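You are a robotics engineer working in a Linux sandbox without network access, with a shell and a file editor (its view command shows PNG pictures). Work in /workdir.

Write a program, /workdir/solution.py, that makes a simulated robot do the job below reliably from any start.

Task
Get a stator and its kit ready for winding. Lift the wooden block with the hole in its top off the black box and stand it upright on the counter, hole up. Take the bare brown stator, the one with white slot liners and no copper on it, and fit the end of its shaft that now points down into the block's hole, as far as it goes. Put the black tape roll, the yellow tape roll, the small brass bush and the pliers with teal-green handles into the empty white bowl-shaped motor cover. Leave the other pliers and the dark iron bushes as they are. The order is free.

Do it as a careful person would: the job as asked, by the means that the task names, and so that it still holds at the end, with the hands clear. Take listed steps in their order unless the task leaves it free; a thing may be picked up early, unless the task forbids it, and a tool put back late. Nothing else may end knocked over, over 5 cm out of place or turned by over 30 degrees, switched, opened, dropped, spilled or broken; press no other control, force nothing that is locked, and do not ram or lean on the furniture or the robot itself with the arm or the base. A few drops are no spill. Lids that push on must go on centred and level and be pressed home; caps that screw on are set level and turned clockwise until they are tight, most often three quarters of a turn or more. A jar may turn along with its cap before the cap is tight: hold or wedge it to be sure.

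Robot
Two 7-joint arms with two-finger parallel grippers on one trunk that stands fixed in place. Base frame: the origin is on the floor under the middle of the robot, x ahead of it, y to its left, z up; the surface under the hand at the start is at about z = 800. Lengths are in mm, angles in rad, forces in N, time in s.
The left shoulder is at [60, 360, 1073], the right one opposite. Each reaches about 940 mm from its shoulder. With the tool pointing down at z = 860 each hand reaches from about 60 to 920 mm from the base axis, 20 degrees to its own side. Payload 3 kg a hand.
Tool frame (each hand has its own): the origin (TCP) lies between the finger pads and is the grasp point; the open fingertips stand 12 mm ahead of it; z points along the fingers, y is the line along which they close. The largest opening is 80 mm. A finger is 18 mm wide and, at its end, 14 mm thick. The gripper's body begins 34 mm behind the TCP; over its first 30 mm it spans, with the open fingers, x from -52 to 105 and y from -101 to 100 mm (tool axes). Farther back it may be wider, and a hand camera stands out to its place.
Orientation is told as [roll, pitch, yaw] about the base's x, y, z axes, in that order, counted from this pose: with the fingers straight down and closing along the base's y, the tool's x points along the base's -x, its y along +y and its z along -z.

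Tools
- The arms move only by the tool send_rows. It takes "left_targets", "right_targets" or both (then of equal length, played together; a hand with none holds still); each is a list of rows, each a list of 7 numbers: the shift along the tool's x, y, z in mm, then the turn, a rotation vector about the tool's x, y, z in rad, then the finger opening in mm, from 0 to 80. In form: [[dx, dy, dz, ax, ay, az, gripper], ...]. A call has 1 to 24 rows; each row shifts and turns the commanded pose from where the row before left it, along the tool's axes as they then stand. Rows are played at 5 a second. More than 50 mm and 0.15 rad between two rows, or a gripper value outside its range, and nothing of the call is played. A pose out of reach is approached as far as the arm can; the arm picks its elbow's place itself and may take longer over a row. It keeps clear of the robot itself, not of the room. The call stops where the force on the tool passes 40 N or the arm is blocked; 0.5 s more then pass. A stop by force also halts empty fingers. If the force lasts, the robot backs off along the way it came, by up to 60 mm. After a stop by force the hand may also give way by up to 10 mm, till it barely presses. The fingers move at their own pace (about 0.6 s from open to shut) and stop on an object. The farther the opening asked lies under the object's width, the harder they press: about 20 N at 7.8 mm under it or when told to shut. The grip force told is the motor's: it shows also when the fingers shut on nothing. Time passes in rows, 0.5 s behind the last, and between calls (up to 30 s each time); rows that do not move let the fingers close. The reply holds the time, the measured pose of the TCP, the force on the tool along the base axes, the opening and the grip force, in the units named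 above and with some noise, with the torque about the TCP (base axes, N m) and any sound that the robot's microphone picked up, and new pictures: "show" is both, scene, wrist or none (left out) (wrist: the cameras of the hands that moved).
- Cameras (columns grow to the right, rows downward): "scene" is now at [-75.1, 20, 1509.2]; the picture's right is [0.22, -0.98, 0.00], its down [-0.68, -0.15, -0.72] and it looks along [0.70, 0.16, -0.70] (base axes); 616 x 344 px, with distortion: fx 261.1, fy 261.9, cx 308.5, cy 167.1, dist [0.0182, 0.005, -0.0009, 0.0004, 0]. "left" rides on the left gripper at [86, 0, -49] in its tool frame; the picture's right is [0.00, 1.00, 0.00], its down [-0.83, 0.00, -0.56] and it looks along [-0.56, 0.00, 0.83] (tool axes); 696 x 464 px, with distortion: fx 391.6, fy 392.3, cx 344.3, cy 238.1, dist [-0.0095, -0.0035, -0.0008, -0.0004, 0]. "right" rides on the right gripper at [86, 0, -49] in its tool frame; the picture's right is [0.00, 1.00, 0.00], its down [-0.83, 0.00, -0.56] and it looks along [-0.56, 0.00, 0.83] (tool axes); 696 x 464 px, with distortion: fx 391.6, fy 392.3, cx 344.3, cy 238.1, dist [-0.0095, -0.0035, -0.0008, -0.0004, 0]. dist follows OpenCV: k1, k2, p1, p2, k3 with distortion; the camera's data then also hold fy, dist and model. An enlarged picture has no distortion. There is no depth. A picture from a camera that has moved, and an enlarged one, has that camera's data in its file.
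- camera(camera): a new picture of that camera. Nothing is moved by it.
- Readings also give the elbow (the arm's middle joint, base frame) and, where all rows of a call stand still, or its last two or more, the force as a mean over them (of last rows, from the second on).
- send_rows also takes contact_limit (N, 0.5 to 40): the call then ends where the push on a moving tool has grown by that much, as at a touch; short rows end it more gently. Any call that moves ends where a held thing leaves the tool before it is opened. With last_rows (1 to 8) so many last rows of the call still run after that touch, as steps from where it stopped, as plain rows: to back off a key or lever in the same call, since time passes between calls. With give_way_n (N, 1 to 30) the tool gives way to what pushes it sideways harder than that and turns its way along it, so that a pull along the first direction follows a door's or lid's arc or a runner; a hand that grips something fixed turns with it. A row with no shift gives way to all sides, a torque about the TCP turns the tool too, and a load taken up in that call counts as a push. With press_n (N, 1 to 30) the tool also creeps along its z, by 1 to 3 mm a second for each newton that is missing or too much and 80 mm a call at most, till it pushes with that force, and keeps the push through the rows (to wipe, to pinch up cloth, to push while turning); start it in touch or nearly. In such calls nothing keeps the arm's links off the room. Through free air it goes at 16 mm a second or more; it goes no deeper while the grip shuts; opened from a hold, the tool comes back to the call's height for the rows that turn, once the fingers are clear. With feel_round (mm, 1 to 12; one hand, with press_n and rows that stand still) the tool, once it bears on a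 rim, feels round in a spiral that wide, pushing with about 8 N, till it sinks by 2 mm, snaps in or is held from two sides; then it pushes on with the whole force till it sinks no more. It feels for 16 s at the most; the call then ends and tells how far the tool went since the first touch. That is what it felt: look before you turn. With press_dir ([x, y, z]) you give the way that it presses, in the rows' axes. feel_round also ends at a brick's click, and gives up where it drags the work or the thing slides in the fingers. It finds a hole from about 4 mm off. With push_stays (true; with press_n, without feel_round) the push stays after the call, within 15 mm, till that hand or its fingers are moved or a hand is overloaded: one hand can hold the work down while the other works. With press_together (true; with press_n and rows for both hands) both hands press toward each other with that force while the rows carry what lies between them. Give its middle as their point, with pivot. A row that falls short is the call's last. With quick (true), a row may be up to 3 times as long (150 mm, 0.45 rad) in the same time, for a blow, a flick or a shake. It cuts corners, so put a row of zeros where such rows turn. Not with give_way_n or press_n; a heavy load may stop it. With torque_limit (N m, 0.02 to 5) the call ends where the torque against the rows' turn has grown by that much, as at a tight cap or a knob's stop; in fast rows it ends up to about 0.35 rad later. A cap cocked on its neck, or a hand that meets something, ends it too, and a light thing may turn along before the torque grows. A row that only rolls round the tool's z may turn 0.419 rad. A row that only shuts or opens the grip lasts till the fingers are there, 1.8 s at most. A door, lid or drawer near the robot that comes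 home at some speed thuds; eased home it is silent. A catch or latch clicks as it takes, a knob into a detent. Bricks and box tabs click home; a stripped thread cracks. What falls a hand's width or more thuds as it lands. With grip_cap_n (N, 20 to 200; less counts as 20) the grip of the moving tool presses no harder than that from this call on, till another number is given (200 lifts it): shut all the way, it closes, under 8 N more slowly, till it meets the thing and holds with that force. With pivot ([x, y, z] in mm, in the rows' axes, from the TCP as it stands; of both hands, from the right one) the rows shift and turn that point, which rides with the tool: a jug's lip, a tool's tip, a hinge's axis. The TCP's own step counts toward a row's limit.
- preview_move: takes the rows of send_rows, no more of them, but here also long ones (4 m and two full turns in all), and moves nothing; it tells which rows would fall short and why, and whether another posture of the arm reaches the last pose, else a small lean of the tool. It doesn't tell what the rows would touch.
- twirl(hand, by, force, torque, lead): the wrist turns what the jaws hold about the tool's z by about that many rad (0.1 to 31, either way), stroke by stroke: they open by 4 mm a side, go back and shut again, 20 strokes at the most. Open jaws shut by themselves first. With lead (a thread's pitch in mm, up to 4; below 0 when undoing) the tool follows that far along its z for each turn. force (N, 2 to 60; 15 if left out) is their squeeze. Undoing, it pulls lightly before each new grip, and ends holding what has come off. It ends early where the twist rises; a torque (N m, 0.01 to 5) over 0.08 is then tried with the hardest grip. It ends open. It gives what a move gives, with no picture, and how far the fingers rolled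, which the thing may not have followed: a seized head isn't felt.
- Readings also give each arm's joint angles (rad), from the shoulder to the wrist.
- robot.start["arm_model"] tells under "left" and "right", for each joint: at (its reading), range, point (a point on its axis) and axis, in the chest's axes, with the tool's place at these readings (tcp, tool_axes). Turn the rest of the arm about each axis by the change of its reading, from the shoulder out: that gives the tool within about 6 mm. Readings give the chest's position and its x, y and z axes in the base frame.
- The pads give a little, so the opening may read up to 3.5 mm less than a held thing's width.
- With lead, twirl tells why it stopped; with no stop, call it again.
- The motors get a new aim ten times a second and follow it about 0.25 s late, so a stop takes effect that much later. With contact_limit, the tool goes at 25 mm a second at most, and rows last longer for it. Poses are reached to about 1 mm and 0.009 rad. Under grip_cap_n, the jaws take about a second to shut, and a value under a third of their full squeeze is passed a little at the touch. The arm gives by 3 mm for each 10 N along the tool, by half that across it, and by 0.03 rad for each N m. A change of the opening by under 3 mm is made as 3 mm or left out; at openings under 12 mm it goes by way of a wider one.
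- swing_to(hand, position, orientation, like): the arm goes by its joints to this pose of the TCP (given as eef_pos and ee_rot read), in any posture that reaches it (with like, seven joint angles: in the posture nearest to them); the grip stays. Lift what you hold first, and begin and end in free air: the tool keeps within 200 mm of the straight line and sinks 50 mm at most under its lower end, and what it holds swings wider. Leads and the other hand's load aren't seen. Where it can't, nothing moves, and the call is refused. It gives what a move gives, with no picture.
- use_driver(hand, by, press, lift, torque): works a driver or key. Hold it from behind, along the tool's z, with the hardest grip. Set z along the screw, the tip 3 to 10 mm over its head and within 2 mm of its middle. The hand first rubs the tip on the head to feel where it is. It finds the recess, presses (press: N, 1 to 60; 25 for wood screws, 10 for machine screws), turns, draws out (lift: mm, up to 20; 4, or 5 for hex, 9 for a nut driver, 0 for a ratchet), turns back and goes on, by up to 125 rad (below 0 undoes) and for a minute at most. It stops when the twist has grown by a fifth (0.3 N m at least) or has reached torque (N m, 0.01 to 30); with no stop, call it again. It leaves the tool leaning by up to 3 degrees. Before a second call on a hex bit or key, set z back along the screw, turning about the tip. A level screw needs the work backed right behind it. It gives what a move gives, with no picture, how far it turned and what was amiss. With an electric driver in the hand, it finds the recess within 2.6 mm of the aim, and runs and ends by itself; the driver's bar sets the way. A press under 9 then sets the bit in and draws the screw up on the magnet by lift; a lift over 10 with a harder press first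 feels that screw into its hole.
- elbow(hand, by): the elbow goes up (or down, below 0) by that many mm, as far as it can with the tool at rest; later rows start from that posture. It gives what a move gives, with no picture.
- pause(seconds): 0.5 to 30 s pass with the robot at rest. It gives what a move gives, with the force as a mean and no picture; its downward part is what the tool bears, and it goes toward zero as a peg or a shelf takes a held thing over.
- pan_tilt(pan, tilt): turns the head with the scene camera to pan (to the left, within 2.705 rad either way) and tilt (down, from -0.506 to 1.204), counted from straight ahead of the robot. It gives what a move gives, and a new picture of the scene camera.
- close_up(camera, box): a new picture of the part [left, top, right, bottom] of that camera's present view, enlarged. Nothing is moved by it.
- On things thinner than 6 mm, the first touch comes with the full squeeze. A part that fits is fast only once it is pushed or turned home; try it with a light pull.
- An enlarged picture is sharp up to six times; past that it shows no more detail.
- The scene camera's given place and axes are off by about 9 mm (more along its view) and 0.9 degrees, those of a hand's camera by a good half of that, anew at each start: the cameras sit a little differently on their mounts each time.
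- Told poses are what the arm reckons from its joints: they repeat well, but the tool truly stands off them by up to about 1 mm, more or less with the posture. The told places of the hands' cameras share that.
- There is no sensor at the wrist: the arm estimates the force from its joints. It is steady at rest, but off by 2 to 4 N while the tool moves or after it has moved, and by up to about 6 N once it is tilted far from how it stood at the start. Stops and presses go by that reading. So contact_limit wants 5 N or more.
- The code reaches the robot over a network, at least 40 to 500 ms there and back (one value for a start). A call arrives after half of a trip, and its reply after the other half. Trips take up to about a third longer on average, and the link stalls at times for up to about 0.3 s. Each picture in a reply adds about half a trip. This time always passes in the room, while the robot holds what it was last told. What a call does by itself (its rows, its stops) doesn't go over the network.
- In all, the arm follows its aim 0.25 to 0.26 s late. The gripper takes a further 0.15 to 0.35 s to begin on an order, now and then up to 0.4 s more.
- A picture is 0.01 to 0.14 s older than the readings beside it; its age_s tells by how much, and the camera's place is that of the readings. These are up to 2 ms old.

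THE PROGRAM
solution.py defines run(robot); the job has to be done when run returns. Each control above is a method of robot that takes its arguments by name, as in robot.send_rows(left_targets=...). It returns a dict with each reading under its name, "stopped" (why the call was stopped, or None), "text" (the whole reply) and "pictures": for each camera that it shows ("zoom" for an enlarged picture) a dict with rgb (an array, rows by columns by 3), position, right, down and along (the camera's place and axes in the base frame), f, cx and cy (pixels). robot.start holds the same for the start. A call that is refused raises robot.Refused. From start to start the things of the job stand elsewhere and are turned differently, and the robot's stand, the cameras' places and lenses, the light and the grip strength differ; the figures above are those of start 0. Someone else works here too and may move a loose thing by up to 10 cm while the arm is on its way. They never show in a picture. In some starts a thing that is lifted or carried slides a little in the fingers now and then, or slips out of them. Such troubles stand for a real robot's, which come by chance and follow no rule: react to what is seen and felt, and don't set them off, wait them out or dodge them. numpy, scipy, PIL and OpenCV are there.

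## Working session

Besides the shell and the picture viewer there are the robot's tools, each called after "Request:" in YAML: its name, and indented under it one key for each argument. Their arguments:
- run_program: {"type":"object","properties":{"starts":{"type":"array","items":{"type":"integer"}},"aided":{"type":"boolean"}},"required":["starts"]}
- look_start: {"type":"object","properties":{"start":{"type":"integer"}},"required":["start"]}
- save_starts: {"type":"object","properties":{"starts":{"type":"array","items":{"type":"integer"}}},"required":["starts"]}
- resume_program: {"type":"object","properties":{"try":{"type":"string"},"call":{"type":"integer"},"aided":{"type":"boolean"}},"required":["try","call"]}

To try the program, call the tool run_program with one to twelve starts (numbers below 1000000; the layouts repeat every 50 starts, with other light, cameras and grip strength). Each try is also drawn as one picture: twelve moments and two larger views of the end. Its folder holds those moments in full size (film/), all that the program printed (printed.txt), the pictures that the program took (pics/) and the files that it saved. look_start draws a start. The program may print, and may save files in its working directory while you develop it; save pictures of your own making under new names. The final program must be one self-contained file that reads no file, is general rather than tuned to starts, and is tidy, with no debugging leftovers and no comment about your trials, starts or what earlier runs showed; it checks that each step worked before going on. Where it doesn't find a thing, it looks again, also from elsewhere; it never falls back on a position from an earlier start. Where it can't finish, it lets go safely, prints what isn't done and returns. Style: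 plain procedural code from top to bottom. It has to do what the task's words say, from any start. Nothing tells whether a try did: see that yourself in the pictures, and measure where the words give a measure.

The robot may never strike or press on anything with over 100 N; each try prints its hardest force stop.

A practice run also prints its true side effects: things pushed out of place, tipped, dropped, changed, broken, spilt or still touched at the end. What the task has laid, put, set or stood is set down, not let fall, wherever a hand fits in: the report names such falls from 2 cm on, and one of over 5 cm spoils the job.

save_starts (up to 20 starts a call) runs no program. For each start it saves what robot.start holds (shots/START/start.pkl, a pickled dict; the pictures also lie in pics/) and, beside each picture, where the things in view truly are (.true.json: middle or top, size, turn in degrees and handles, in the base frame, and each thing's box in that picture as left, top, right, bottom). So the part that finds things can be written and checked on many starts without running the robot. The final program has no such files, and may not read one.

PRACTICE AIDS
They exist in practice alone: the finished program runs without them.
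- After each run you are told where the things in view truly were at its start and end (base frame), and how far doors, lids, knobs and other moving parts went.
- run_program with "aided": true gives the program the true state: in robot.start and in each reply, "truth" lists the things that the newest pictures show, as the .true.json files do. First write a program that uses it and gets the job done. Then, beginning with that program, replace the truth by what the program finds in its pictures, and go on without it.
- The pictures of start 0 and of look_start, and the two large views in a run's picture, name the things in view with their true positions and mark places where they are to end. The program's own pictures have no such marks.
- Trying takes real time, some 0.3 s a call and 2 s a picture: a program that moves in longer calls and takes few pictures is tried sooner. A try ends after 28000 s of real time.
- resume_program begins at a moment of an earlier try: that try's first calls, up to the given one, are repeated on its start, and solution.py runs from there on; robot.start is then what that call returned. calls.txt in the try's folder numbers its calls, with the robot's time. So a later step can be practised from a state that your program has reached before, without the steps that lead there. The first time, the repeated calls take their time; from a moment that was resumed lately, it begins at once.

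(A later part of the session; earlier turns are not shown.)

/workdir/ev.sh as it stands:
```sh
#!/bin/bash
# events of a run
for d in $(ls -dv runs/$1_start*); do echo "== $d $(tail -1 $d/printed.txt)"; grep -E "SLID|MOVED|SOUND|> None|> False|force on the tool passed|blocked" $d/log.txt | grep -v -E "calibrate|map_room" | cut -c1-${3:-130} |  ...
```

Request:
run_program:
  starts: [1,2,4,5,7,13,20,21]
  aided: true

```text
start 1: the program ran to its end; ended at 524 s after 224 calls; force stops 0; side effects: none; picture: runs/011_start1/film.png
truly, at the start (base frame, mm): wooden stator stand middle [660.0, -230.0, 905.0], turned -90.0 degrees; bare stator middle [442.0, 90.0, 866.0], turned -82.0 degrees; stator stand hole top [660.0, -230.0, 924.0], turned -90.0 degrees; insulating tape roll middle [557.0, 331.0, 809.0], turned -90.0 degrees; spare cover top [690.0, 70.0, 807.0], turned -90.0 degrees; yellow tape roll middle [540.0, 210.0, 809.0], turned -90.0 degrees; brass shaft bush middle [584.0, 101.0, 807.0], turned 174.0 degrees; teal nose pliers middle [500.0, 365.0, 808.0], turned -5.0 degrees; black ballast box middle [660.0, -230.0, 827.0], turned -90.0 degrees; brown fan motor shaft middle [849.0, -135.0, 895.0], turned to 0.0 degrees (shut 0.0, open 360.0); bottle cap middle [497.0, 647.0, 1093.0], turned -30.0 degrees; yellow screwdriver middle [485.0, 273.0, 812.0], turned 85.0 degrees; spare motor cover middle [690.0, 70.0, 833.0], turned -90.0 degrees; gold fan motor shaft middle [685.0, 302.0, 879.0], turned to 0.0 degrees (shut 0.0, open 360.0); teal nose pliers handle middle [483.0, 388.0, 816.0], turned to 1.0 degrees (shut 0.0, open 34.0); brown fan motor middle [849.0, -135.0, 842.0], turned -90.0 degrees
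truly, at the end (base frame, mm): wooden stator stand middle [518.0, -137.0, 850.0], turned -90.0 degrees; bare stator middle [517.0, -137.0, 931.0], turned -173.0 degrees; insulating tape roll middle [695.0, 78.0, 825.0], turned -146.0 degrees; spare cover top [675.0, 74.0, 807.0], turned -113.0 degrees; yellow tape roll middle [645.0, 71.0, 823.0], turned -159.0 degrees; brass shaft bush middle [584.0, 101.0, 807.0], turned 174.0 degrees; teal nose pliers middle [650.0, 83.0, 854.0], turned -72.0 degrees; bottle cap middle [497.0, 647.0, 1093.0], turned -30.0 degrees; water bottle middle [497.0, 647.0, 949.0], turned -30.0 degrees; slate fan motor shaft middle [668.0, 505.0, 920.0], turned to 0.0 degrees (shut 0.0, open 360.0); pink combination pliers middle [478.0, 506.0, 807.0], turned -19.0 degrees; red nose pliers middle [506.0, 395.0, 805.0], turned -13.0 degrees; red nose pliers handle middle [496.0, 419.0, 805.0], turned to 2.7 degrees (shut 0.0, open 34.0)
truly, parts that move: brown fan motor shaft turns from 0 (shut) to 360 (open) degrees: 0 at the start, 0 to 0 on the way, 0 at the end; gold fan motor shaft turns from 0 (shut) to 360 (open) degrees: 0 at the start, 0 to 0 on the way, -0 at the end; teal nose pliers handle turns from 0 (shut) to 34 (open) degrees: 1 at the start, -0 to 4.5 on the way, 4.4 at the end; slate fan motor shaft turns from 0 (shut) to 360 (open) degrees: 0 at the start, 0 to 0 on the way, 0 at the end; red nose pliers handle turns from 0 (shut) to 34 (open) degrees: 2 at the start, 2 to 2.7 on the way, 2.7 at the end; capacitor drawer slides from 0 (shut) to 300 (open) mm: 0 at the start, 0 to 0 on the way, 0 at the end; bearing drawer slides from 0 (shut) to 300 (open) mm: 0 at the start, 0 to 0 on the way, 0 at the end; pink combination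 pliers handle turns from 0 (shut) to 34 (open) degrees: 5 at the start, 5 to 5 on the way, 5 at the end
The pliers slipped out of the fingers.
Not done: bush, pliers

start 2: the program ran to its end; ended at 251 s after 140 calls; force stops 0; side effects: none; picture: runs/011_start2/film.png
truly, at the start (base frame, mm): wooden stator stand middle [610.0, -230.0, 905.0], turned -90.0 degrees; bare stator middle [392.0, 90.0, 866.0], turned -82.0 degrees; stator stand hole top [610.0, -230.0, 924.0], turned -90.0 degrees; insulating tape roll middle [507.0, 331.0, 809.0], turned -90.0 degrees; spare cover top [640.0, 70.0, 807.0], turned -90.0 degrees; yellow tape roll middle [527.0, 8.0, 809.0], turned 32.0 degrees; brass shaft bush middle [524.0, 157.0, 807.0], turned 163.0 degrees; teal nose pliers middle [450.0, 365.0, 808.0], turned -5.0 degrees; brown fan motor shaft middle [799.0, -135.0, 895.0], turned to 0.0 degrees (shut 0.0, open 360.0); black ballast box middle [610.0, -230.0, 827.0], turned -90.0 degrees; gold fan motor shaft middle [635.0, 302.0, 879.0], turned to 0.0 degrees (shut 0.0, open 360.0); bottle cap middle [447.0, 647.0, 1093.0], turned -30.0 degrees; brown fan motor middle [799.0, -135.0, 842.0], turned -90.0 degrees; slate fan motor shaft middle [618.0, 505.0, 920.0], turned to 0.0 degrees (shut 0.0, open 360.0); gold fan motor middle [635.0, 302.0, 833.0], turned -70.0 degrees; yellow screwdriver middle [435.0, 273.0, 812.0], turned 85.0 degrees
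truly, at the end (base frame, mm): wooden stator stand middle [451.0, -229.0, 850.0], turned -90.0 degrees; bare stator middle [452.0, -229.0, 931.0], turned -148.0 degrees; insulating tape roll middle [662.0, 77.0, 826.0], turned -161.0 degrees; spare cover top [639.0, 70.0, 807.0], turned -90.0 degrees; yellow tape roll middle [613.0, 54.0, 823.0], turned 6.0 degrees; brass shaft bush middle [613.0, 106.0, 821.0], turned 165.0 degrees; teal nose pliers middle [620.0, 74.0, 854.0], turned -54.0 degrees; bottle cap middle [447.0, 647.0, 1093.0], turned -30.0 degrees; water bottle middle [447.0, 647.0, 949.0], turned -30.0 degrees; slate fan motor shaft middle [618.0, 505.0, 920.0], turned to 0.0 degrees (shut 0.0, open 360.0); red nose pliers handle middle [446.0, 418.0, 805.0], turned to 3.1 degrees (shut 0.0, open 34.0); red nose pliers middle [456.0, 394.0, 805.0], turned -12.0 degrees; pink combination pliers middle [428.0, 506.0, 807.0], turned -19.0 degrees; pink combination pliers handle middle [417.0, 539.0, 807.0], turned to 5.0 degrees (shut 0.0, open 34.0); gold fan motor shaft middle [635.0, 302.0, 879.0], turned to 0.0 degrees (shut 0.0, open 360.0)
truly, parts that move: brown fan motor shaft turns from 0 (shut) to 360 (open) degrees: 0 at the start, 0 to 0 on the way, 0 at the end; gold fan motor shaft turns from 0 (shut) to 360 (open) degrees: 0 at the start, 0 to 0 on the way, 0 at the end; slate fan motor shaft turns from 0 (shut) to 360 (open) degrees: 0 at the start, 0 to 0 on the way, 0 at the end; teal nose pliers handle turns from 0 (shut) to 34 (open) degrees: 1 at the start, -0 to 1 on the way, -0 at the end; red nose pliers handle turns from 0 (shut) to 34 (open) degrees: 2 at the start, 2 to 3.1 on the way, 3.1 at the end; pink combination pliers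 handle turns from 0 (shut) to 34 (open) degrees: 5 at the start, 5 to 5 on the way, 5 at the end; capacitor drawer slides from 0 (shut) to 300 (open) mm: 0 at the start, 0 to 0 on the way, 0 at the end; tool drawer slides from 0 (shut) to 300 (open) mm: 0 at the start, 0 to 0 on the way, 0 at the end
All done.

start 4: the program ran to its end; ended at 274 s after 152 calls; force stops 0; side effects: none; picture: runs/011_start4/film.png
truly, at the start (base frame, mm): wooden stator stand middle [610.0, -230.0, 905.0], turned -90.0 degrees; bare stator middle [392.0, 90.0, 866.0], turned -82.0 degrees; stator stand hole top [610.0, -230.0, 924.0], turned -90.0 degrees; insulating tape roll middle [507.0, 331.0, 809.0], turned -90.0 degrees; spare cover top [640.0, 70.0, 807.0], turned -90.0 degrees; yellow tape roll middle [490.0, 210.0, 809.0], turned -90.0 degrees; brass shaft bush middle [566.0, -109.0, 807.0], turned 19.0 degrees; teal nose pliers middle [450.0, 365.0, 808.0], turned -5.0 degrees; gold fan motor shaft middle [635.0, 302.0, 879.0], turned to 0.0 degrees (shut 0.0, open 360.0); black ballast box middle [610.0, -230.0, 827.0], turned -90.0 degrees; slate fan motor shaft middle [618.0, 505.0, 920.0], turned to 0.0 degrees (shut 0.0, open 360.0); brown fan motor shaft middle [799.0, -135.0, 895.0], turned to 0.0 degrees (shut 0.0, open 360.0); gold fan motor middle [635.0, 302.0, 833.0], turned -70.0 degrees; wound stator middle [806.0, 151.0, 879.0], turned -80.0 degrees; wound stator middle [802.0, 342.0, 879.0], turned -80.0 degrees; bottle cap middle [447.0, 647.0, 1093.0], turned -30.0 degrees
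truly, at the end (base frame, mm): wooden stator stand middle [450.0, -231.0, 850.0], turned -90.0 degrees; bare stator middle [452.0, -231.0, 931.0], turned -149.0 degrees; insulating tape roll middle [642.0, 91.0, 826.0], turned 50.0 degrees; spare cover top [640.0, 69.0, 807.0], turned -90.0 degrees; yellow tape roll middle [635.0, 38.0, 823.0], turned -77.0 degrees; brass shaft bush middle [599.0, 58.0, 820.0], turned 125.0 degrees; teal nose pliers middle [610.0, 63.0, 857.0], turned -13.0 degrees; bottle cap middle [447.0, 647.0, 1093.0], turned -30.0 degrees; water bottle middle [447.0, 647.0, 949.0], turned -30.0 degrees; slate fan motor shaft middle [618.0, 505.0, 920.0], turned to 0.0 degrees (shut 0.0, open 360.0); red nose pliers handle middle [446.0, 419.0, 805.0], turned to 2.8 degrees (shut 0.0, open 34.0); red nose pliers middle [456.0, 395.0, 805.0], turned -13.0 degrees; pink combination pliers middle [428.0, 506.0, 807.0], turned -19.0 degrees; pink combination pliers handle middle [417.0, 539.0, 807.0], turned to 5.0 degrees (shut 0.0, open 34.0); gold fan motor shaft middle [635.0, 302.0, 879.0], turned to 0.0 degrees (shut 0.0, open 360.0)
truly, parts that move: gold fan motor shaft turns from 0 (shut) to 360 (open) degrees: 0 at the start, 0 to 0 on the way, 0 at the end; slate fan motor shaft turns from 0 (shut) to 360 (open) degrees: 0 at the start, 0 to 0 on the way, 0 at the end; brown fan motor shaft turns from 0 (shut) to 360 (open) degrees: 0 at the start, 0 to 0 on the way, 0 at the end; teal nose pliers handle turns from 0 (shut) to 34 (open) degrees: 1 at the start, -0 to 1 on the way, 0 at the end; red nose pliers handle turns from 0 (shut) to 34 (open) degrees: 2 at the start, 2 to 2.8 on the way, 2.8 at the end; pink combination pliers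 handle turns from 0 (shut) to 34 (open) degrees: 5 at the start, 5 to 5 on the way, 5 at the end; capacitor drawer slides from 0 (shut) to 300 (open) mm: 0 at the start, 0 to 0 on the way, 0 at the end; bearing drawer slides from 0 (shut) to 300 (open) mm: 0 at the start, 0 to 0 on the way, 0 at the end
All done.

start 5: the program ran to its end; ended at 259 s after 146 calls; force stops 0; side effects: none; picture: runs/011_start5/film.png
truly, at the start (base frame, mm): wooden stator stand middle [610.0, -230.0, 905.0], turned -90.0 degrees; bare stator middle [392.0, 90.0, 866.0], turned -82.0 degrees; stator stand hole top [610.0, -230.0, 924.0], turned -90.0 degrees; insulating tape roll middle [507.0, 331.0, 809.0], turned -90.0 degrees; spare cover top [640.0, 70.0, 807.0], turned -90.0 degrees; yellow tape roll middle [518.0, 129.0, 809.0], turned -14.0 degrees; brass shaft bush middle [523.0, 3.0, 807.0], turned -151.0 degrees; teal nose pliers middle [450.0, 365.0, 808.0], turned -5.0 degrees; gold fan motor shaft middle [635.0, 302.0, 879.0], turned to 0.0 degrees (shut 0.0, open 360.0); black ballast box middle [610.0, -230.0, 827.0], turned -90.0 degrees; brown fan motor shaft middle [799.0, -135.0, 895.0], turned to 0.0 degrees (shut 0.0, open 360.0); slate fan motor shaft middle [618.0, 505.0, 920.0], turned to 0.0 degrees (shut 0.0, open 360.0); gold fan motor middle [635.0, 302.0, 833.0], turned -70.0 degrees; bottle cap middle [447.0, 647.0, 1093.0], turned -30.0 degrees; brown fan motor middle [799.0, -135.0, 842.0], turned -90.0 degrees; teal nose pliers handle middle [433.0, 388.0, 816.0], turned to 1.0 degrees (shut 0.0, open 34.0)
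truly, at the end (base frame, mm): wooden stator stand middle [451.0, -228.0, 850.0], turned -90.0 degrees; bare stator middle [452.0, -227.0, 931.0], turned -148.0 degrees; stator stand hole top [451.0, -228.0, 869.0], turned -90.0 degrees; insulating tape roll middle [644.0, 88.0, 827.0], turned 34.0 degrees; spare cover top [634.0, 66.0, 807.0], turned -89.0 degrees; yellow tape roll middle [617.0, 40.0, 823.0], turned 88.0 degrees; brass shaft bush middle [600.0, 72.0, 820.0], turned 31.0 degrees; teal nose pliers middle [616.0, 48.0, 851.0], turned -10.0 degrees; bottle cap middle [447.0, 647.0, 1093.0], turned -30.0 degrees; water bottle middle [447.0, 647.0, 949.0], turned -30.0 degrees; slate fan motor shaft middle [618.0, 505.0, 920.0], turned to 0.0 degrees (shut 0.0, open 360.0); red nose pliers handle middle [446.0, 419.0, 805.0], turned to 2.6 degrees (shut 0.0, open 34.0); red nose pliers middle [456.0, 395.0, 805.0], turned -13.0 degrees; pink combination pliers middle [428.0, 506.0, 807.0], turned -19.0 degrees; pink combination pliers handle middle [417.0, 539.0, 807.0], turned to 5.0 degrees (shut 0.0, open 34.0); gold fan motor shaft middle [635.0, 302.0, 879.0], turned to -0.0 degrees (shut 0.0, open 360.0)
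truly, parts that move: gold fan motor shaft turns from 0 (shut) to 360 (open) degrees: 0 at the start, 0 to 0 on the way, -0 at the end; brown fan motor shaft turns from 0 (shut) to 360 (open) degrees: 0 at the start, 0 to 0 on the way, 0 at the end; slate fan motor shaft turns from 0 (shut) to 360 (open) degrees: 0 at the start, 0 to 0 on the way, 0 at the end; teal nose pliers handle turns from 0 (shut) to 34 (open) degrees: 1 at the start, -0 to 1 on the way, -0 at the end; red nose pliers handle turns from 0 (shut) to 34 (open) degrees: 2 at the start, 2 to 2.6 on the way, 2.6 at the end; pink combination pliers handle turns from 0 (shut) to 34 (open) degrees: 5 at the start, 5 to 5 on the way, 5 at the end; bearing drawer slides from 0 (shut) to 300 (open) mm: 0 at the start, 0 to 0 on the way, 0 at the end; capacitor drawer slides from 0 (shut) to 300 (open) mm: 0 at the start, 0 to 0 on the way, 0 at the end
All done.

start 7: the program ran to its end; ended at 362 s after 188 calls; force stops 0; side effects: none; picture: runs/011_start7/film.png
truly, at the start (base frame, mm): wooden stator stand middle [610.0, -230.0, 905.0], turned -90.0 degrees; bare stator middle [392.0, 90.0, 866.0], turned -82.0 degrees; stator stand hole top [610.0, -230.0, 924.0], turned -90.0 degrees; insulating tape roll middle [507.0, 331.0, 809.0], turned -90.0 degrees; spare cover top [640.0, 70.0, 807.0], turned -90.0 degrees; yellow tape roll middle [490.0, 210.0, 809.0], turned -90.0 degrees; brass shaft bush middle [530.0, 83.0, 807.0], turned 33.0 degrees; teal nose pliers middle [450.0, 365.0, 808.0], turned -5.0 degrees; gold fan motor shaft middle [635.0, 302.0, 879.0], turned to 0.0 degrees (shut 0.0, open 360.0); slate fan motor shaft middle [618.0, 505.0, 920.0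], turned to 0.0 degrees (shut 0.0, open 360.0); gold fan motor middle [635.0, 302.0, 833.0], turned -70.0 degrees; black ballast box middle [610.0, -230.0, 827.0], turned -90.0 degrees; bottle cap middle [447.0, 647.0, 1093.0], turned -30.0 degrees; wound stator middle [802.0, 342.0, 879.0], turned -80.0 degrees; wound stator middle [806.0, 151.0, 879.0], turned -80.0 degrees; brown fan motor shaft middle [799.0, -135.0, 895.0], turned to 0.0 degrees (shut 0.0, open 360.0)
truly, at the end (base frame, mm): wooden stator stand middle [451.0, -227.0, 850.0], turned -90.0 degrees; bare stator middle [453.0, -227.0, 931.0], turned -149.0 degrees; stator stand hole top [451.0, -227.0, 869.0], turned -90.0 degrees; insulating tape roll middle [656.0, 84.0, 825.0], turned -124.0 degrees; spare cover top [640.0, 70.0, 807.0], turned -89.0 degrees; yellow tape roll middle [612.0, 57.0, 823.0], turned -128.0 degrees; brass shaft bush middle [530.0, 83.0, 807.0], turned 33.0 degrees; teal nose pliers middle [612.0, 68.0, 851.0], turned -49.0 degrees; bottle cap middle [447.0, 647.0, 1093.0], turned -30.0 degrees; water bottle middle [447.0, 647.0, 949.0], turned -30.0 degrees; slate fan motor shaft middle [618.0, 505.0, 920.0], turned to 0.0 degrees (shut 0.0, open 360.0); red nose pliers handle middle [446.0, 419.0, 805.0], turned to 2.5 degrees (shut 0.0, open 34.0); red nose pliers middle [456.0, 395.0, 805.0], turned -13.0 degrees; pink combination pliers middle [428.0, 506.0, 807.0], turned -19.0 degrees; pink combination pliers handle middle [417.0, 539.0, 807.0], turned to 5.0 degrees (shut 0.0, open 34.0)
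truly, parts that move: gold fan motor shaft turns from 0 (shut) to 360 (open) degrees: 0 at the start, 0 to 0 on the way, 0 at the end; slate fan motor shaft turns from 0 (shut) to 360 (open) degrees: 0 at the start, 0 to 0 on the way, 0 at the end; brown fan motor shaft turns from 0 (shut) to 360 (open) degrees: 0 at the start, 0 to 0 on the way, 0 at the end; teal nose pliers handle turns from 0 (shut) to 34 (open) degrees: 1 at the start, -0 to 34 on the way, -0 at the end; red nose pliers handle turns from 0 (shut) to 34 (open) degrees: 2 at the start, 2 to 2.5 on the way, 2.5 at the end; pink combination pliers handle turns from 0 (shut) to 34 (open) degrees: 5 at the start, 5 to 5 on the way, 5 at the end; capacitor drawer slides from 0 (shut) to 300 (open) mm: 0 at the start, 0 to 0 on the way, 0 at the end; bearing drawer slides from 0 (shut) to 300 (open) mm: 0 at the start, 0 to 0 on the way, 0 at the end
Not done: bush

start 13: the program ran to its end; ended at 240 s after 131 calls; force stops 0; side effects: none; picture: runs/011_start13/film.png
truly, at the start (base frame, mm): wooden stator stand middle [610.0, -230.0, 905.0], turned -90.0 degrees; bare stator middle [392.0, 90.0, 866.0], turned -82.0 degrees; stator stand hole top [610.0, -230.0, 924.0], turned -90.0 degrees; insulating tape roll middle [507.0, 331.0, 809.0], turned -90.0 degrees; spare cover top [640.0, 70.0, 807.0], turned -90.0 degrees; yellow tape roll middle [490.0, 210.0, 809.0], turned -90.0 degrees; brass shaft bush middle [445.0, -98.0, 807.0], turned -41.0 degrees; teal nose pliers middle [450.0, 365.0, 808.0], turned -5.0 degrees; bottle cap middle [447.0, 647.0, 1093.0], turned -30.0 degrees; black ballast box middle [610.0, -230.0, 827.0], turned -90.0 degrees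; gold fan motor shaft middle [635.0, 302.0, 879.0], turned to 0.0 degrees (shut 0.0, open 360.0); slate fan motor shaft middle [618.0, 505.0, 920.0], turned to 0.0 degrees (shut 0.0, open 360.0); brown fan motor shaft middle [799.0, -135.0, 895.0], turned to 0.0 degrees (shut 0.0, open 360.0); spare motor cover middle [640.0, 70.0, 833.0], turned -90.0 degrees; gold fan motor middle [635.0, 302.0, 833.0], turned -70.0 degrees; brown fan motor middle [799.0, -135.0, 842.0], turned -90.0 degrees
truly, at the end (base frame, mm): wooden stator stand middle [452.0, -228.0, 850.0], turned -90.0 degrees; bare stator middle [454.0, -227.0, 931.0], turned -148.0 degrees; insulating tape roll middle [626.0, 84.0, 827.0], turned -17.0 degrees; spare cover top [640.0, 70.0, 807.0], turned -90.0 degrees; yellow tape roll middle [649.0, 40.0, 823.0], turned -51.0 degrees; brass shaft bush middle [618.0, 58.0, 843.0], turned -101.0 degrees; teal nose pliers middle [631.0, 57.0, 854.0], turned 20.0 degrees; water bottle middle [447.0, 647.0, 949.0], turned -30.0 degrees; slate fan motor shaft middle [618.0, 505.0, 920.0], turned to 0.0 degrees (shut 0.0, open 360.0); red nose pliers middle [455.0, 395.0, 805.0], turned -14.0 degrees; gold fan motor shaft middle [635.0, 302.0, 879.0], turned to 0.0 degrees (shut 0.0, open 360.0)
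truly, parts that move: gold fan motor shaft turns from 0 (shut) to 360 (open) degrees: 0 at the start, 0 to 0 on the way, 0 at the end; slate fan motor shaft turns from 0 (shut) to 360 (open) degrees: 0 at the start, 0 to 0 on the way, 0 at the end; brown fan motor shaft turns from 0 (shut) to 360 (open) degrees: 0 at the start, 0 to 0 on the way, 0 at the end; teal nose pliers handle turns from 0 (shut) to 34 (open) degrees: 1 at the start, -0 to 1 on the way, 0.1 at the end; red nose pliers handle turns from 0 (shut) to 34 (open) degrees: 2 at the start, 2 to 2.4 on the way, 2.4 at the end; pink combination pliers handle turns from 0 (shut) to 34 (open) degrees: 5 at the start, 5 to 5 on the way, 5 at the end; capacitor drawer slides from 0 (shut) to 300 (open) mm: 0 at the start, 0 to 0 on the way, 0 at the end; bearing drawer slides from 0 (shut) to 300 (open) mm: 0 at the start, 0 to 0 on the way, 0 at the end
All done.

start 20: the program ran to its end; ended at 255 s after 143 calls; force stops 0; side effects: none; picture: runs/011_start20/film.png
truly, at the start (base frame, mm): wooden stator stand middle [610.0, -180.0, 905.0], turned -90.0 degrees; bare stator middle [392.0, 140.0, 866.0], turned -82.0 degrees; stator stand hole top [610.0, -180.0, 924.0], turned -90.0 degrees; insulating tape roll middle [507.0, 381.0, 809.0], turned -90.0 degrees; spare cover top [622.0, 134.0, 807.0], turned -4.0 degrees; yellow tape roll middle [490.0, 260.0, 809.0], turned -90.0 degrees; brass shaft bush middle [552.0, -19.0, 807.0], turned 20.0 degrees; teal nose pliers middle [450.0, 415.0, 808.0], turned -5.0 degrees; brown fan motor shaft middle [799.0, -85.0, 895.0], turned to 0.0 degrees (shut 0.0, open 360.0); gold fan motor shaft middle [635.0, 352.0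, 879.0], turned to 0.0 degrees (shut 0.0, open 360.0); black ballast box middle [610.0, -180.0, 827.0], turned -90.0 degrees; slate fan motor shaft middle [618.0, 555.0, 920.0], turned to 0.0 degrees (shut 0.0, open 360.0); bottle cap middle [447.0, 697.0, 1093.0], turned -30.0 degrees; brown fan motor middle [799.0, -85.0, 842.0], turned -90.0 degrees; gold fan motor middle [635.0, 352.0, 833.0], turned -70.0 degrees; teal nose pliers handle middle [433.0, 438.0, 816.0], turned to 1.0 degrees (shut 0.0, open 34.0)
truly, at the end (base frame, mm): wooden stator stand middle [450.0, -178.0, 850.0], turned -90.0 degrees; bare stator middle [451.0, -177.0, 931.0], turned -162.0 degrees; insulating tape roll middle [631.0, 152.0, 826.0], turned -69.0 degrees; spare cover top [622.0, 132.0, 807.0], turned -4.0 degrees; yellow tape roll middle [627.0, 101.0, 823.0], turned -59.0 degrees; brass shaft bush middle [591.0, 126.0, 820.0], turned 145.0 degrees; teal nose pliers middle [608.0, 125.0, 854.0], turned 2.0 degrees; bottle cap middle [447.0, 697.0, 1093.0], turned -30.0 degrees; slate fan motor shaft middle [618.0, 555.0, 920.0], turned to 0.0 degrees (shut 0.0, open 360.0); water bottle middle [447.0, 697.0, 949.0], turned -30.0 degrees; red nose pliers middle [455.0, 445.0, 805.0], turned -15.0 degrees; gold fan motor shaft middle [635.0, 352.0, 879.0], turned to -0.0 degrees (shut 0.0, open 360.0); red nose pliers handle middle [446.0, 469.0, 805.0], turned to 2.0 degrees (shut 0.0, open 34.0); yellow screwdriver middle [435.0, 323.0, 812.0], turned 85.0 degrees; pink combination pliers middle [428.0, 556.0, 807.0], turned -19.0 degrees
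truly, parts that move: brown fan motor shaft turns from 0 (shut) to 360 (open) degrees: 0 at the start, 0 to 0 on the way, 0 at the end; gold fan motor shaft turns from 0 (shut) to 360 (open) degrees: 0 at the start, 0 to 0 on the way, -0 at the end; slate fan motor shaft turns from 0 (shut) to 360 (open) degrees: 0 at the start, 0 to 0 on the way, 0 at the end; teal nose pliers handle turns from 0 (shut) to 34 (open) degrees: 1 at the start, -0 to 1 on the way, 0 at the end; red nose pliers handle turns from 0 (shut) to 34 (open) degrees: 2 at the start, 2 to 2 on the way, 2 at the end; capacitor drawer slides from 0 (shut) to 300 (open) mm: 0 at the start, 0 to 0 on the way, 0 at the end; bearing drawer slides from 0 (shut) to 300 (open) mm: 0 at the start, 0 to 0 on the way, 0 at the end; tool drawer slides from 0 (shut) to 300 (open) mm: 0 at the start, 0 to 0 on the way, 0 at the end
All done.

start 21: the program ran to its end; ended at 573 s after 326 calls; force stops 0; side effects: none; picture: runs/011_start21/film.png
truly, at the start (base frame, mm): wooden stator stand middle [610.0, -230.0, 905.0], turned -90.0 degrees; bare stator middle [392.0, 91.0, 866.0], turned -82.0 degrees; stator stand hole top [610.0, -230.0, 924.0], turned -90.0 degrees; insulating tape roll middle [507.0, 331.0, 809.0], turned -90.0 degrees; spare cover top [640.0, 70.0, 807.0], turned -90.0 degrees; yellow tape roll middle [335.0, 376.0, 809.0], turned -88.0 degrees; brass shaft bush middle [535.0, -85.0, 807.0], turned 124.0 degrees; teal nose pliers middle [450.0, 365.0, 808.0], turned -5.0 degrees; black ballast box middle [610.0, -230.0, 827.0], turned -90.0 degrees; brown fan motor shaft middle [799.0, -135.0, 895.0], turned to 0.0 degrees (shut 0.0, open 360.0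); bottle cap middle [447.0, 647.0, 1093.0], turned -30.0 degrees; gold fan motor shaft middle [635.0, 302.0, 879.0], turned to 0.0 degrees (shut 0.0, open 360.0); slate fan motor shaft middle [618.0, 505.0, 920.0], turned to 0.0 degrees (shut 0.0, open 360.0); spare motor cover middle [640.0, 70.0, 833.0], turned -90.0 degrees; brown fan motor middle [799.0, -135.0, 842.0], turned -90.0 degrees; gold fan motor middle [635.0, 302.0, 833.0], turned -70.0 degrees
truly, at the end (base frame, mm): wooden stator stand middle [450.0, -230.0, 850.0], turned -90.0 degrees; bare stator middle [451.0, -229.0, 931.0], turned -149.0 degrees; stator stand hole top [450.0, -230.0, 869.0], turned -90.0 degrees; insulating tape roll middle [617.0, 94.0, 835.0], turned 60.0 degrees; spare cover top [640.0, 70.0, 807.0], turned -90.0 degrees; yellow tape roll middle [638.0, 38.0, 823.0], turned -132.0 degrees; brass shaft bush middle [539.0, -86.0, 807.0], turned 112.0 degrees; teal nose pliers middle [459.0, 356.0, 806.0], turned 5.0 degrees; bottle cap middle [447.0, 647.0, 1093.0], turned -30.0 degrees; water bottle middle [447.0, 647.0, 949.0], turned -30.0 degrees; slate fan motor shaft middle [618.0, 505.0, 920.0], turned to 0.0 degrees (shut 0.0, open 360.0); red nose pliers handle middle [446.0, 422.0, 805.0], turned to 0.2 degrees (shut 0.0, open 34.0); red nose pliers middle [454.0, 399.0, 805.0], turned -19.0 degrees; teal nose pliers handle middle [438.0, 376.0, 806.0], turned to -0.0 degrees (shut 0.0, open 34.0); pink combination pliers middle [428.0, 506.0, 807.0], turned -19.0 degrees; pink combination pliers handle middle [417.0, 539.0, 807.0], turned to 5.0 degrees (shut 0.0, open 34.0)
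truly, parts that move: brown fan motor shaft turns from 0 (shut) to 360 (open) degrees: 0 at the start, 0 to 0 on the way, 0 at the end; gold fan motor shaft turns from 0 (shut) to 360 (open) degrees: 0 at the start, 0 to 0 on the way, -0 at the end; slate fan motor shaft turns from 0 (shut) to 360 (open) degrees: 0 at the start, 0 to 0 on the way, 0 at the end; teal nose pliers handle turns from 0 (shut) to 34 (open) degrees: 1 at the start, -0 to 1 on the way, -0 at the end; red nose pliers handle turns from 0 (shut) to 34 (open) degrees: 2 at the start, 0.2 to 2.6 on the way, 0.2 at the end; pink combination pliers handle turns from 0 (shut) to 34 (open) degrees: 5 at the start, 5 to 5 on the way, 5 at the end; bearing drawer slides from 0 (shut) to 300 (open) mm: 0 at the start, 0 to 0 on the way, 0 at the end; capacitor drawer slides from 0 (shut) to 300 (open) mm: 0 at the start, 0 to 0 on the way, 0 at the end
The pliers slipped out of the fingers.
Not done: bush, pliers
```

```bash
cd /workdir; ./ev.sh 011
```

```text
== runs/011_start1 Not done: bush, pliers
146 find [[view23],bush] -> None TRUE [584.0, 101.0, 807.0] 174.0 0
148 take [bush] -> None 
148 put_away [bush] -> False 
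177 find [[view27],bush] -> None TRUE [584.0, 101.0, 807.0] 174.0 0
179 take [bush] -> None 
179 put_away [bush] -> False 
208 find [[view31],bush] -> None TRUE [584.0, 101.0, 807.0] 174.0 0
210 take [bush] -> None 
210 put_away [bush] -> False 
258 take [stator] -> None 
258 seat_stator [] -> False 
283 take [stator] -> None 
== runs/011_start2 All done.
141   MOVED insulating tape roll [660.0,74.0,825.0] [664.0,74.0,827.0] -160.0 0 
227   SLID teal nose pliers [-48.5,-9.7,14.3] [-49.1,-8.2,17.4] -4.0 30 [452.0,367.0,850.0]
== runs/011_start4 All done.
106   MOVED insulating tape roll [507.0,331.0,809.0] [486.0,310.0,809.0] -91.0 0 
111 take [black tape] -> None 
111 put_away [black tape] -> False 
114 take [black tape] -> None 
114 put_away [black tape] -> False 
148   MOVED yellow tape roll [635.0,43.0,823.0] [635.0,39.0,822.0] -77.0 24 
== runs/011_start5 All done.
76   MOVED insulating tape roll [507.0,331.0,809.0] [484.0,311.0,809.0] -88.0 0 
77 take [black tape] -> None 
77 put_away [black tape] -> False 
134   SLID brass shaft bush [1.13,-0.17,8.9] [-0.53,0.38,11.6] 23.0 7 [611.0,70.0,841.0]
234   SLID teal nose pliers [-48.0,-9.6,4.8] [-48.4,-9.4,8.3] -5.0 25 [451.0,366.0,850.0]
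240   SLID teal nose pliers [-48.4,-9.4,8.3] [-48.7,-9.2,12.4] -9.0 29 [663.0,57.0,916.0]
244   SLID teal nose pliers [-48.7,-9.2,12.4] [-55.8,-27.0,10.7] -10.0 27 [617.0,47.0,858.0]
245   MOVED insulating tape roll [652.0,90.0,826.0] [645.0,89.0,827.0] 34.0 0 
245   MOVED yellow tape roll [623.0,44.0,823.0] [619.0,41.0,823.0] 88.0 25 
245   MOVED brass shaft bush [609.0,76.0,820.0] [602.0,73.0,820.0] 31.0 24 
245   MOVED spare motor cover [640.0,70.0,833.0] [636.0,67.0,833.0] -89.0 0 
== runs/011_start7 Not done: bush
132 find [[view23],bush] -> None TRUE [530.0, 83.0, 807.0] 33.0 0
133 take [bush] -> None 
133 put_away [bush] -> False 
160 find [[view27],bush] -> None TRUE [530.0, 83.0, 807.0] 33.0 0
161 take [bush] -> None 
161 put_away [bush] -> False 
186 find [[view31],bush] -> None TRUE [530.0, 83.0, 807.0] 33.0 0
187 take [bush] -> None 
187 put_away [bush] -> False 
210   SLID wooden stator stand [0.58,-35.5,44.6] [0.84,-35.6,50.4] -90.0 0 [451.0,-227.0,864.0]
265 find [[view43],bush] -> None TRUE [530.0, 83.0, 807.0] 33.0 0
266 take [bush] -> None 
== runs/011_start13 All done.
226   SLID teal nose pliers [-46.6,-10.3,14.1] [-47.9,-9.0,10.8] 18.0 27 [619.0,53.0,859.0]
== runs/011_start20 All done.
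122   MOVED brass shaft bush [552.0,-19.0,807.0] [537.0,26.0,807.0] 20.0 0 
122 find [[view23],bush] -> None TRUE [536.0, 29.0, 807.0] 20.0 0
123   MOVED brass shaft bush [537.0,26.0,807.0] [522.0,72.0,807.0] 19.0 0 
123 take [bush] -> None 
123 put_away [bush] -> False 
240   MOVED yellow tape roll [627.0,105.0,823.0] [627.0,101.0,823.0] -59.0 23 
240   SLID teal nose pliers [-47.7,-9.6,-6.6] [-47.5,-9.2,-11.6] 1.0 27 [598.0,124.0,860.0]
== runs/011_start21 Not done: bush, pliers
132   MOVED yellow tape roll [631.0,41.0,823.0] [638.0,37.0,823.0] -134.0 22 
134   MOVED insulating tape roll [622.0,78.0,830.0] [621.0,78.0,941.0] 4.0 33 
139   MOVED insulating tape roll [621.0,78.0,941.0] [609.0,84.0,835.0] 73.0 90 
177 put_away [bush] -> False 
235 put_away [bush] -> False 
266   SLID brass shaft bush [-0.58,-0.10,8.3] [-0.05,-0.16,11.3] -118.0 0 [636.0,65.0,917.0]
273   SLID brass shaft bush [-0.05,-0.16,11.3] [-0.63,0.41,15.0] -117.0 0 [618.0,52.0,878.0]
275   MOVED insulating tape roll [609.0,84.0,835.0] [615.0,93.0,835.0] 62.0 90 
287   SLID brass shaft bush [-0.63,0.41,15.0] [0.11,-0.30,18.5] 128.0 1 [537.0,-85.0,827.0]
289   SLID brass shaft bush [0.11,-0.30,18.5] [0.36,0.10,15.7] 128.0 0 [538.0,-85.0,807.0]
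294 put_away [bush] -> False 
405 put_away [bush] -> False 
```

```bash
cd /workdir && lg(){ awk -v a=$2 -v b=$3 '$1>=a && $1<=b' runs/$1/log.txt | grep -v -E "travel.*True|STOP.*as was asked" | cut -c1-${4:-170}; }; declare -f lg > lg.sh; lg 011_start1 140 147; lg 011_start1 252 259; echo ...; lg 011_start1 405 470 | tail -22; echo == 7; lg 011_start7 325 362 | tail -20; echo == 21; lg 011_start21 118 140; lg 011_start21 500 573 | tail -32
```

```text
144 find [[view22],bush] -> {score=0.58 at=[583.5,100.0,814.0]} TRUE [584.0, 101.0, 807.0] 174.0 0
146 find [[view23],bush] -> None TRUE [584.0, 101.0, 807.0] 174.0 0
253 find [[view35],stator] -> {score=0.35 at=[441.6,94.8,857.1] axis=[-0.01,-0.50,0.86]} TRUE [442.0, 90.0, 866.0] -82.0 31
255 find [[view36],stator] -> {score=0.19 at=[441.9,95.4,853.7] axis=[-0.25,0.37,0.90]} TRUE [442.0, 90.0, 866.0] -82.0 31
258 take [stator] -> None 
258 seat_stator [] -> False 
...
405 take [bush] -> None 
405 put_away [bush] -> False 
421 find [[view56,view57],bush] -> {score=0.64 at=[582.5,101.0,814.0]} TRUE [584.0, 101.0, 807.0] 174.0 0
421 plan_grasp [bush] -> [0.63,left,2.88,0.00] 
434 find [[view58],bush] -> {score=0.59 at=[583.5,100.5,814.0]} TRUE [584.0, 101.0, 807.0] 174.0 0
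436 find [[view59],bush] -> None TRUE [584.0, 101.0, 807.0] 174.0 0
439 take [bush] -> None 
439 put_away [bush] -> False 
439 plan_grasp [pliers] -> [9.0,left,0.00,0.00] 
446 find [[view60],pliers] -> {score=1.00 at=[454.1,377.9,812.7] roll=0.18 yaw=-0.07} TRUE [500.0, 365.0, 808.0] -5.0 18
449 find [[view61],pliers] -> {score=1.00 at=[451.3,378.0,815.6] roll=0.28 yaw=-0.08} TRUE [500.0, 365.0, 808.0] -5.0 18
453 feel_to [left,[[452.5,377.8,814.2],rpy[0.05,0.00,-0.08]],7] -> 0.40 [452.1,377.9,814.3] F[0.90,-0.70,-0.60] gap 61.8
455 set_fingers [left,0] -> 47.7 [452.0,378.0,814.1] F[1.20,-0.60,0.10] gap 47.7
455 take [pliers] -> left 
456 plan_berth [left,pliers,[-0.51,-0.56,8.2],[0.00,-0.09,0.00]] -> [1.31,[[645.8,121.9,875.0],rpy[-0.09,0.42,-0.87]]] 
463   SLID teal nose pliers [-48.9,-9.4,5.6] [-49.1,-8.6,8.3] -49.0 20 [700.0,47.0,921.0]
463 find [[view62],cover] -> {score=0.30 at=[688.0,71.0,863.0]} TRUE [690.0, 70.0, 807.0] -90.0 None
466   SLID teal nose pliers [-49.1,-8.6,8.3] [-48.9,-7.6,13.5] -50.0 37 [663.0,87.0,898.0]
468   SLID teal nose pliers [-48.9,-7.6,13.5] [-67.0,-19.0,20.1] -51.0 23 [663.0,68.0,851.0]
468   STOP left stopped in row 4 (left hand): the held thing left the tool; the commanded pose is now the  [644.8,122.5,895.2] [0.8, -0.4, -0.8]
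469   SLID teal nose pliers [-67.0,-19.0,20.1] [-65.5,-19.5,17.0] -51.0 23 [663.0,68.0,851.0]
470 feel_to [left,[[644.8,122.4,863.0],rpy[-0.09,0.42,-0.87]],6] -> 28.7 [645.1,122.5,891.7] F[1.10,-1.50,0.10] gap 0.0
== 7
326 find [[view52],pliers] -> {score=1.00 at=[405.1,377.8,811.2] roll=0.17 yaw=-0.07} TRUE [450.0, 365.0, 808.0] -5.0 18
328 find [[view53],pliers] -> {score=1.00 at=[404.4,378.1,813.8] roll=0.22 yaw=-0.07} TRUE [450.0, 365.0, 808.0] -5.0 18
335 feel_to [left,[[404.5,377.7,815.3],rpy[0.05,0.15,-0.08]],7] -> 0.75 [404.0,378.2,815.6] F[-0.40,-0.40,2.10] gap 61.6
337 set_fingers [left,0] -> 47.3 [404.2,378.1,815.8] F[-1.30,-0.20,5.5] gap 47.3
337 take [pliers] -> left 
338   SLID teal nose pliers [-47.4,-9.3,0.10] [-57.6,-35.6,26.1] 18.0 30 [454.0,339.0,813.0]
338   STOP left stopped in row 4 (left hand): the held thing left the tool; the commanded pose is now the  [404.2,377.3,849.4] [-1.8, 1.5, -1.4]
338 plan_berth [left,pliers,[-2.00,-0.90,11.0],[0.15,-0.09,0.01]] -> [0.77,[[592.1,126.2,875.0],rpy[-0.09,0.45,-0.87]]] 
343   SLID teal nose pliers [-57.6,-35.6,26.1] [-60.8,-38.7,28.0] -17.0 25 [633.0,20.0,899.0]
343 find [[view54],cover] -> {score=0.38 at=[638.5,71.0,863.0]} TRUE [640.0, 70.0, 807.0] -90.0 None
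348   SLID teal nose pliers [-60.8,-38.7,28.0] [-51.6,-25.5,18.2] -50.0 31 [596.0,78.0,861.0]
349 feel_to [left,[[591.6,126.2,863.0],rpy[-0.09,0.45,-0.87]],6] -> 34.3 [591.5,125.4,897.3] F[0.20,-0.10,0.70] gap 10.3
350   FREE teal nose pliers [612.0,68.0,851.0] -49.0 24
350 set_fingers [left,20.3] -> 20.2 [591.6,126.4,897.3] F[-1.50,1.10,1.40] gap 20.2
352 in_cover [view55,pliers] -> True TRUE [612.0, 68.0, 851.0] -49.0 24
352 put_away [pliers] -> True 
362 cpu 40.391750461
== 21
119 set_fingers [left,0] -> 14.6 [494.9,312.4,815.5] F[0.90,1.20,1.20] gap 14.6
119 take [black tape] -> left 
120 plan_berth [left,black tape,[1.24,21.6,6.5],[-0.15,0.00]] -> [0.75,[[639.9,69.4,838.0],rpy[0.00,0.00,0.87]]] 
126 find [[view20],cover] -> {score=0.24 at=[637.0,67.0,863.0]} TRUE [639.0, 69.0, 807.0] -90.0 None
131 feel_to [left,[[637.9,67.9,826.0],rpy[0.00,0.00,0.87]],6] -> 24.6 [638.1,68.3,850.6] F[0.50,0.90,1.10] gap 14.6
132   FREE insulating tape roll [622.0,78.0,830.0] 5.0 33
132   MOVED yellow tape roll [631.0,41.0,823.0] [638.0,37.0,823.0] -134.0 22 
132 set_fingers [left,20.6] -> 21.9 [637.7,67.7,850.3] F[0.30,0.90,0.60] gap 21.9
134   MOVED insulating tape roll [622.0,78.0,830.0] [621.0,78.0,941.0] 4.0 33 
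134 in_cover [view21,black tape] -> True TRUE [621.0, 78.0, 941.0] 4.0 33
134 put_away [black tape] -> True 
134 plan_grasp [bush] -> [0.00,left,-1.57,0.00] 
139   MOVED insulating tape roll [621.0,78.0,941.0] [609.0,84.0,835.0] 73.0 90 
139 find [[view22],bush] -> {score=0.66 at=[535.5,-84.0,814.0]} TRUE [535.0, -85.0, 807.0] 124.0 0
140 find [[view23],bush] -> {score=0.60 at=[535.8,-83.2,814.0]} TRUE [535.0, -85.0, 807.0] 124.0 0
511 feel_to [left,[[619.8,51.1,826.0],rpy[0.00,0.00,0.70]],6] -> 43.5 [619.5,51.2,869.5] F[-1.30,-0.10,1.10] gap 23.5
518 feel_to [left,[[538.6,-84.3,814.5],rpy[-0.01,-0.00,-1.57]],15] -> 1.65 [538.6,-84.7,816.1] F[-0.60,-0.10,6.1] gap 23.5
520   FREE brass shaft bush [539.0,-86.0,807.0] 112.0 0
520 set_fingers [left,46] -> 45.6 [538.3,-84.8,814.8] F[0.60,-1.00,1.80] gap 45.6
521 put_away [bush] -> False 
521 plan_grasp [pliers] -> [4.3,left,0.00,0.00] 
526 find [[view70],pliers] -> {score=1.00 at=[404.5,378.3,810.9] roll=0.18 yaw=-0.07} TRUE [450.0, 365.0, 808.0] -5.0 18
527 find [[view71],pliers] -> {score=1.00 at=[401.8,378.4,814.1] roll=0.26 yaw=-0.08} TRUE [450.0, 365.0, 808.0] -5.0 18
531 feel_to [left,[[403.1,378.1,814.2],rpy[0.05,0.00,-0.08]],7] -> 0.85 [403.3,378.2,815.0] F[-0.90,0.30,2.30] gap 61.6
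533 set_fingers [left,0] -> 47.8 [403.3,378.2,814.7] F[-0.70,0.00,2.10] gap 47.8
533 take [pliers] -> left 
534 plan_berth [left,pliers,[0.19,-0.61,10.6],[0.00,-0.10,0.00]] -> [1.47,[[580.5,34.2,875.0],rpy[-0.10,0.42,0.52]]] 
536   SLID teal nose pliers [-47.6,-9.6,6.2] [-22.2,24.5,109.5] 5.0 0 [459.0,356.0,806.0]
536   MOVED red nose pliers [455.0,395.0,805.0] [454.0,399.0,805.0] -19.0 0 
536   STOP left stopped in row 5 (left hand): the held thing left the tool; the commanded pose is now the  [436.7,327.1,914.4] [0.9, -0.1, 0.6]
536 travel [left,[[618.1,56.3,928.0],rpy[0.00,0.00,0.54]]] -> False [436.7,327.1,914.4] F[0.90,-0.10,0.60] gap 0.0
538   FREE teal nose pliers [459.0,356.0,806.0] 5.0 0
538 set_fingers [left,62] -> 62.4 [436.6,327.0,914.3] F[0.50,0.40,0.50] gap 62.4
539 put_away [pliers] -> False 
545 find [[view72,view73],pliers] -> {score=1.00 at=[412.0,360.8,803.7] roll=0.02 yaw=0.09} TRUE [459.0, 356.0, 806.0] 5.0 0
545 plan_grasp [pliers] -> [2.21,left,0.00,0.00] 
548 find [[view74],pliers] -> {score=1.00 at=[411.4,360.9,804.6] roll=0.00 yaw=0.09} TRUE [459.0, 356.0, 806.0] 5.0 0
550 find [[view75],pliers] -> None TRUE [459.0, 356.0, 806.0] 5.0 0
551 take [pliers] -> None 
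551 put_away [pliers] -> False 
557 find [[view76,view77],pliers] -> {score=1.00 at=[411.8,360.4,805.3] roll=0.00 yaw=0.09} TRUE [459.0, 356.0, 806.0] 5.0 0
557 plan_grasp [pliers] -> [2.20,left,0.00,0.00] 
561 find [[view78],pliers] -> {score=1.00 at=[411.4,360.9,804.6] roll=0.00 yaw=0.09} TRUE [459.0, 356.0, 806.0] 5.0 0
563 find [[view79],pliers] -> None TRUE [459.0, 356.0, 806.0] 5.0 0
564 take [pliers] -> None 
564 put_away [pliers] -> False 
573 cpu 50.147547338
```

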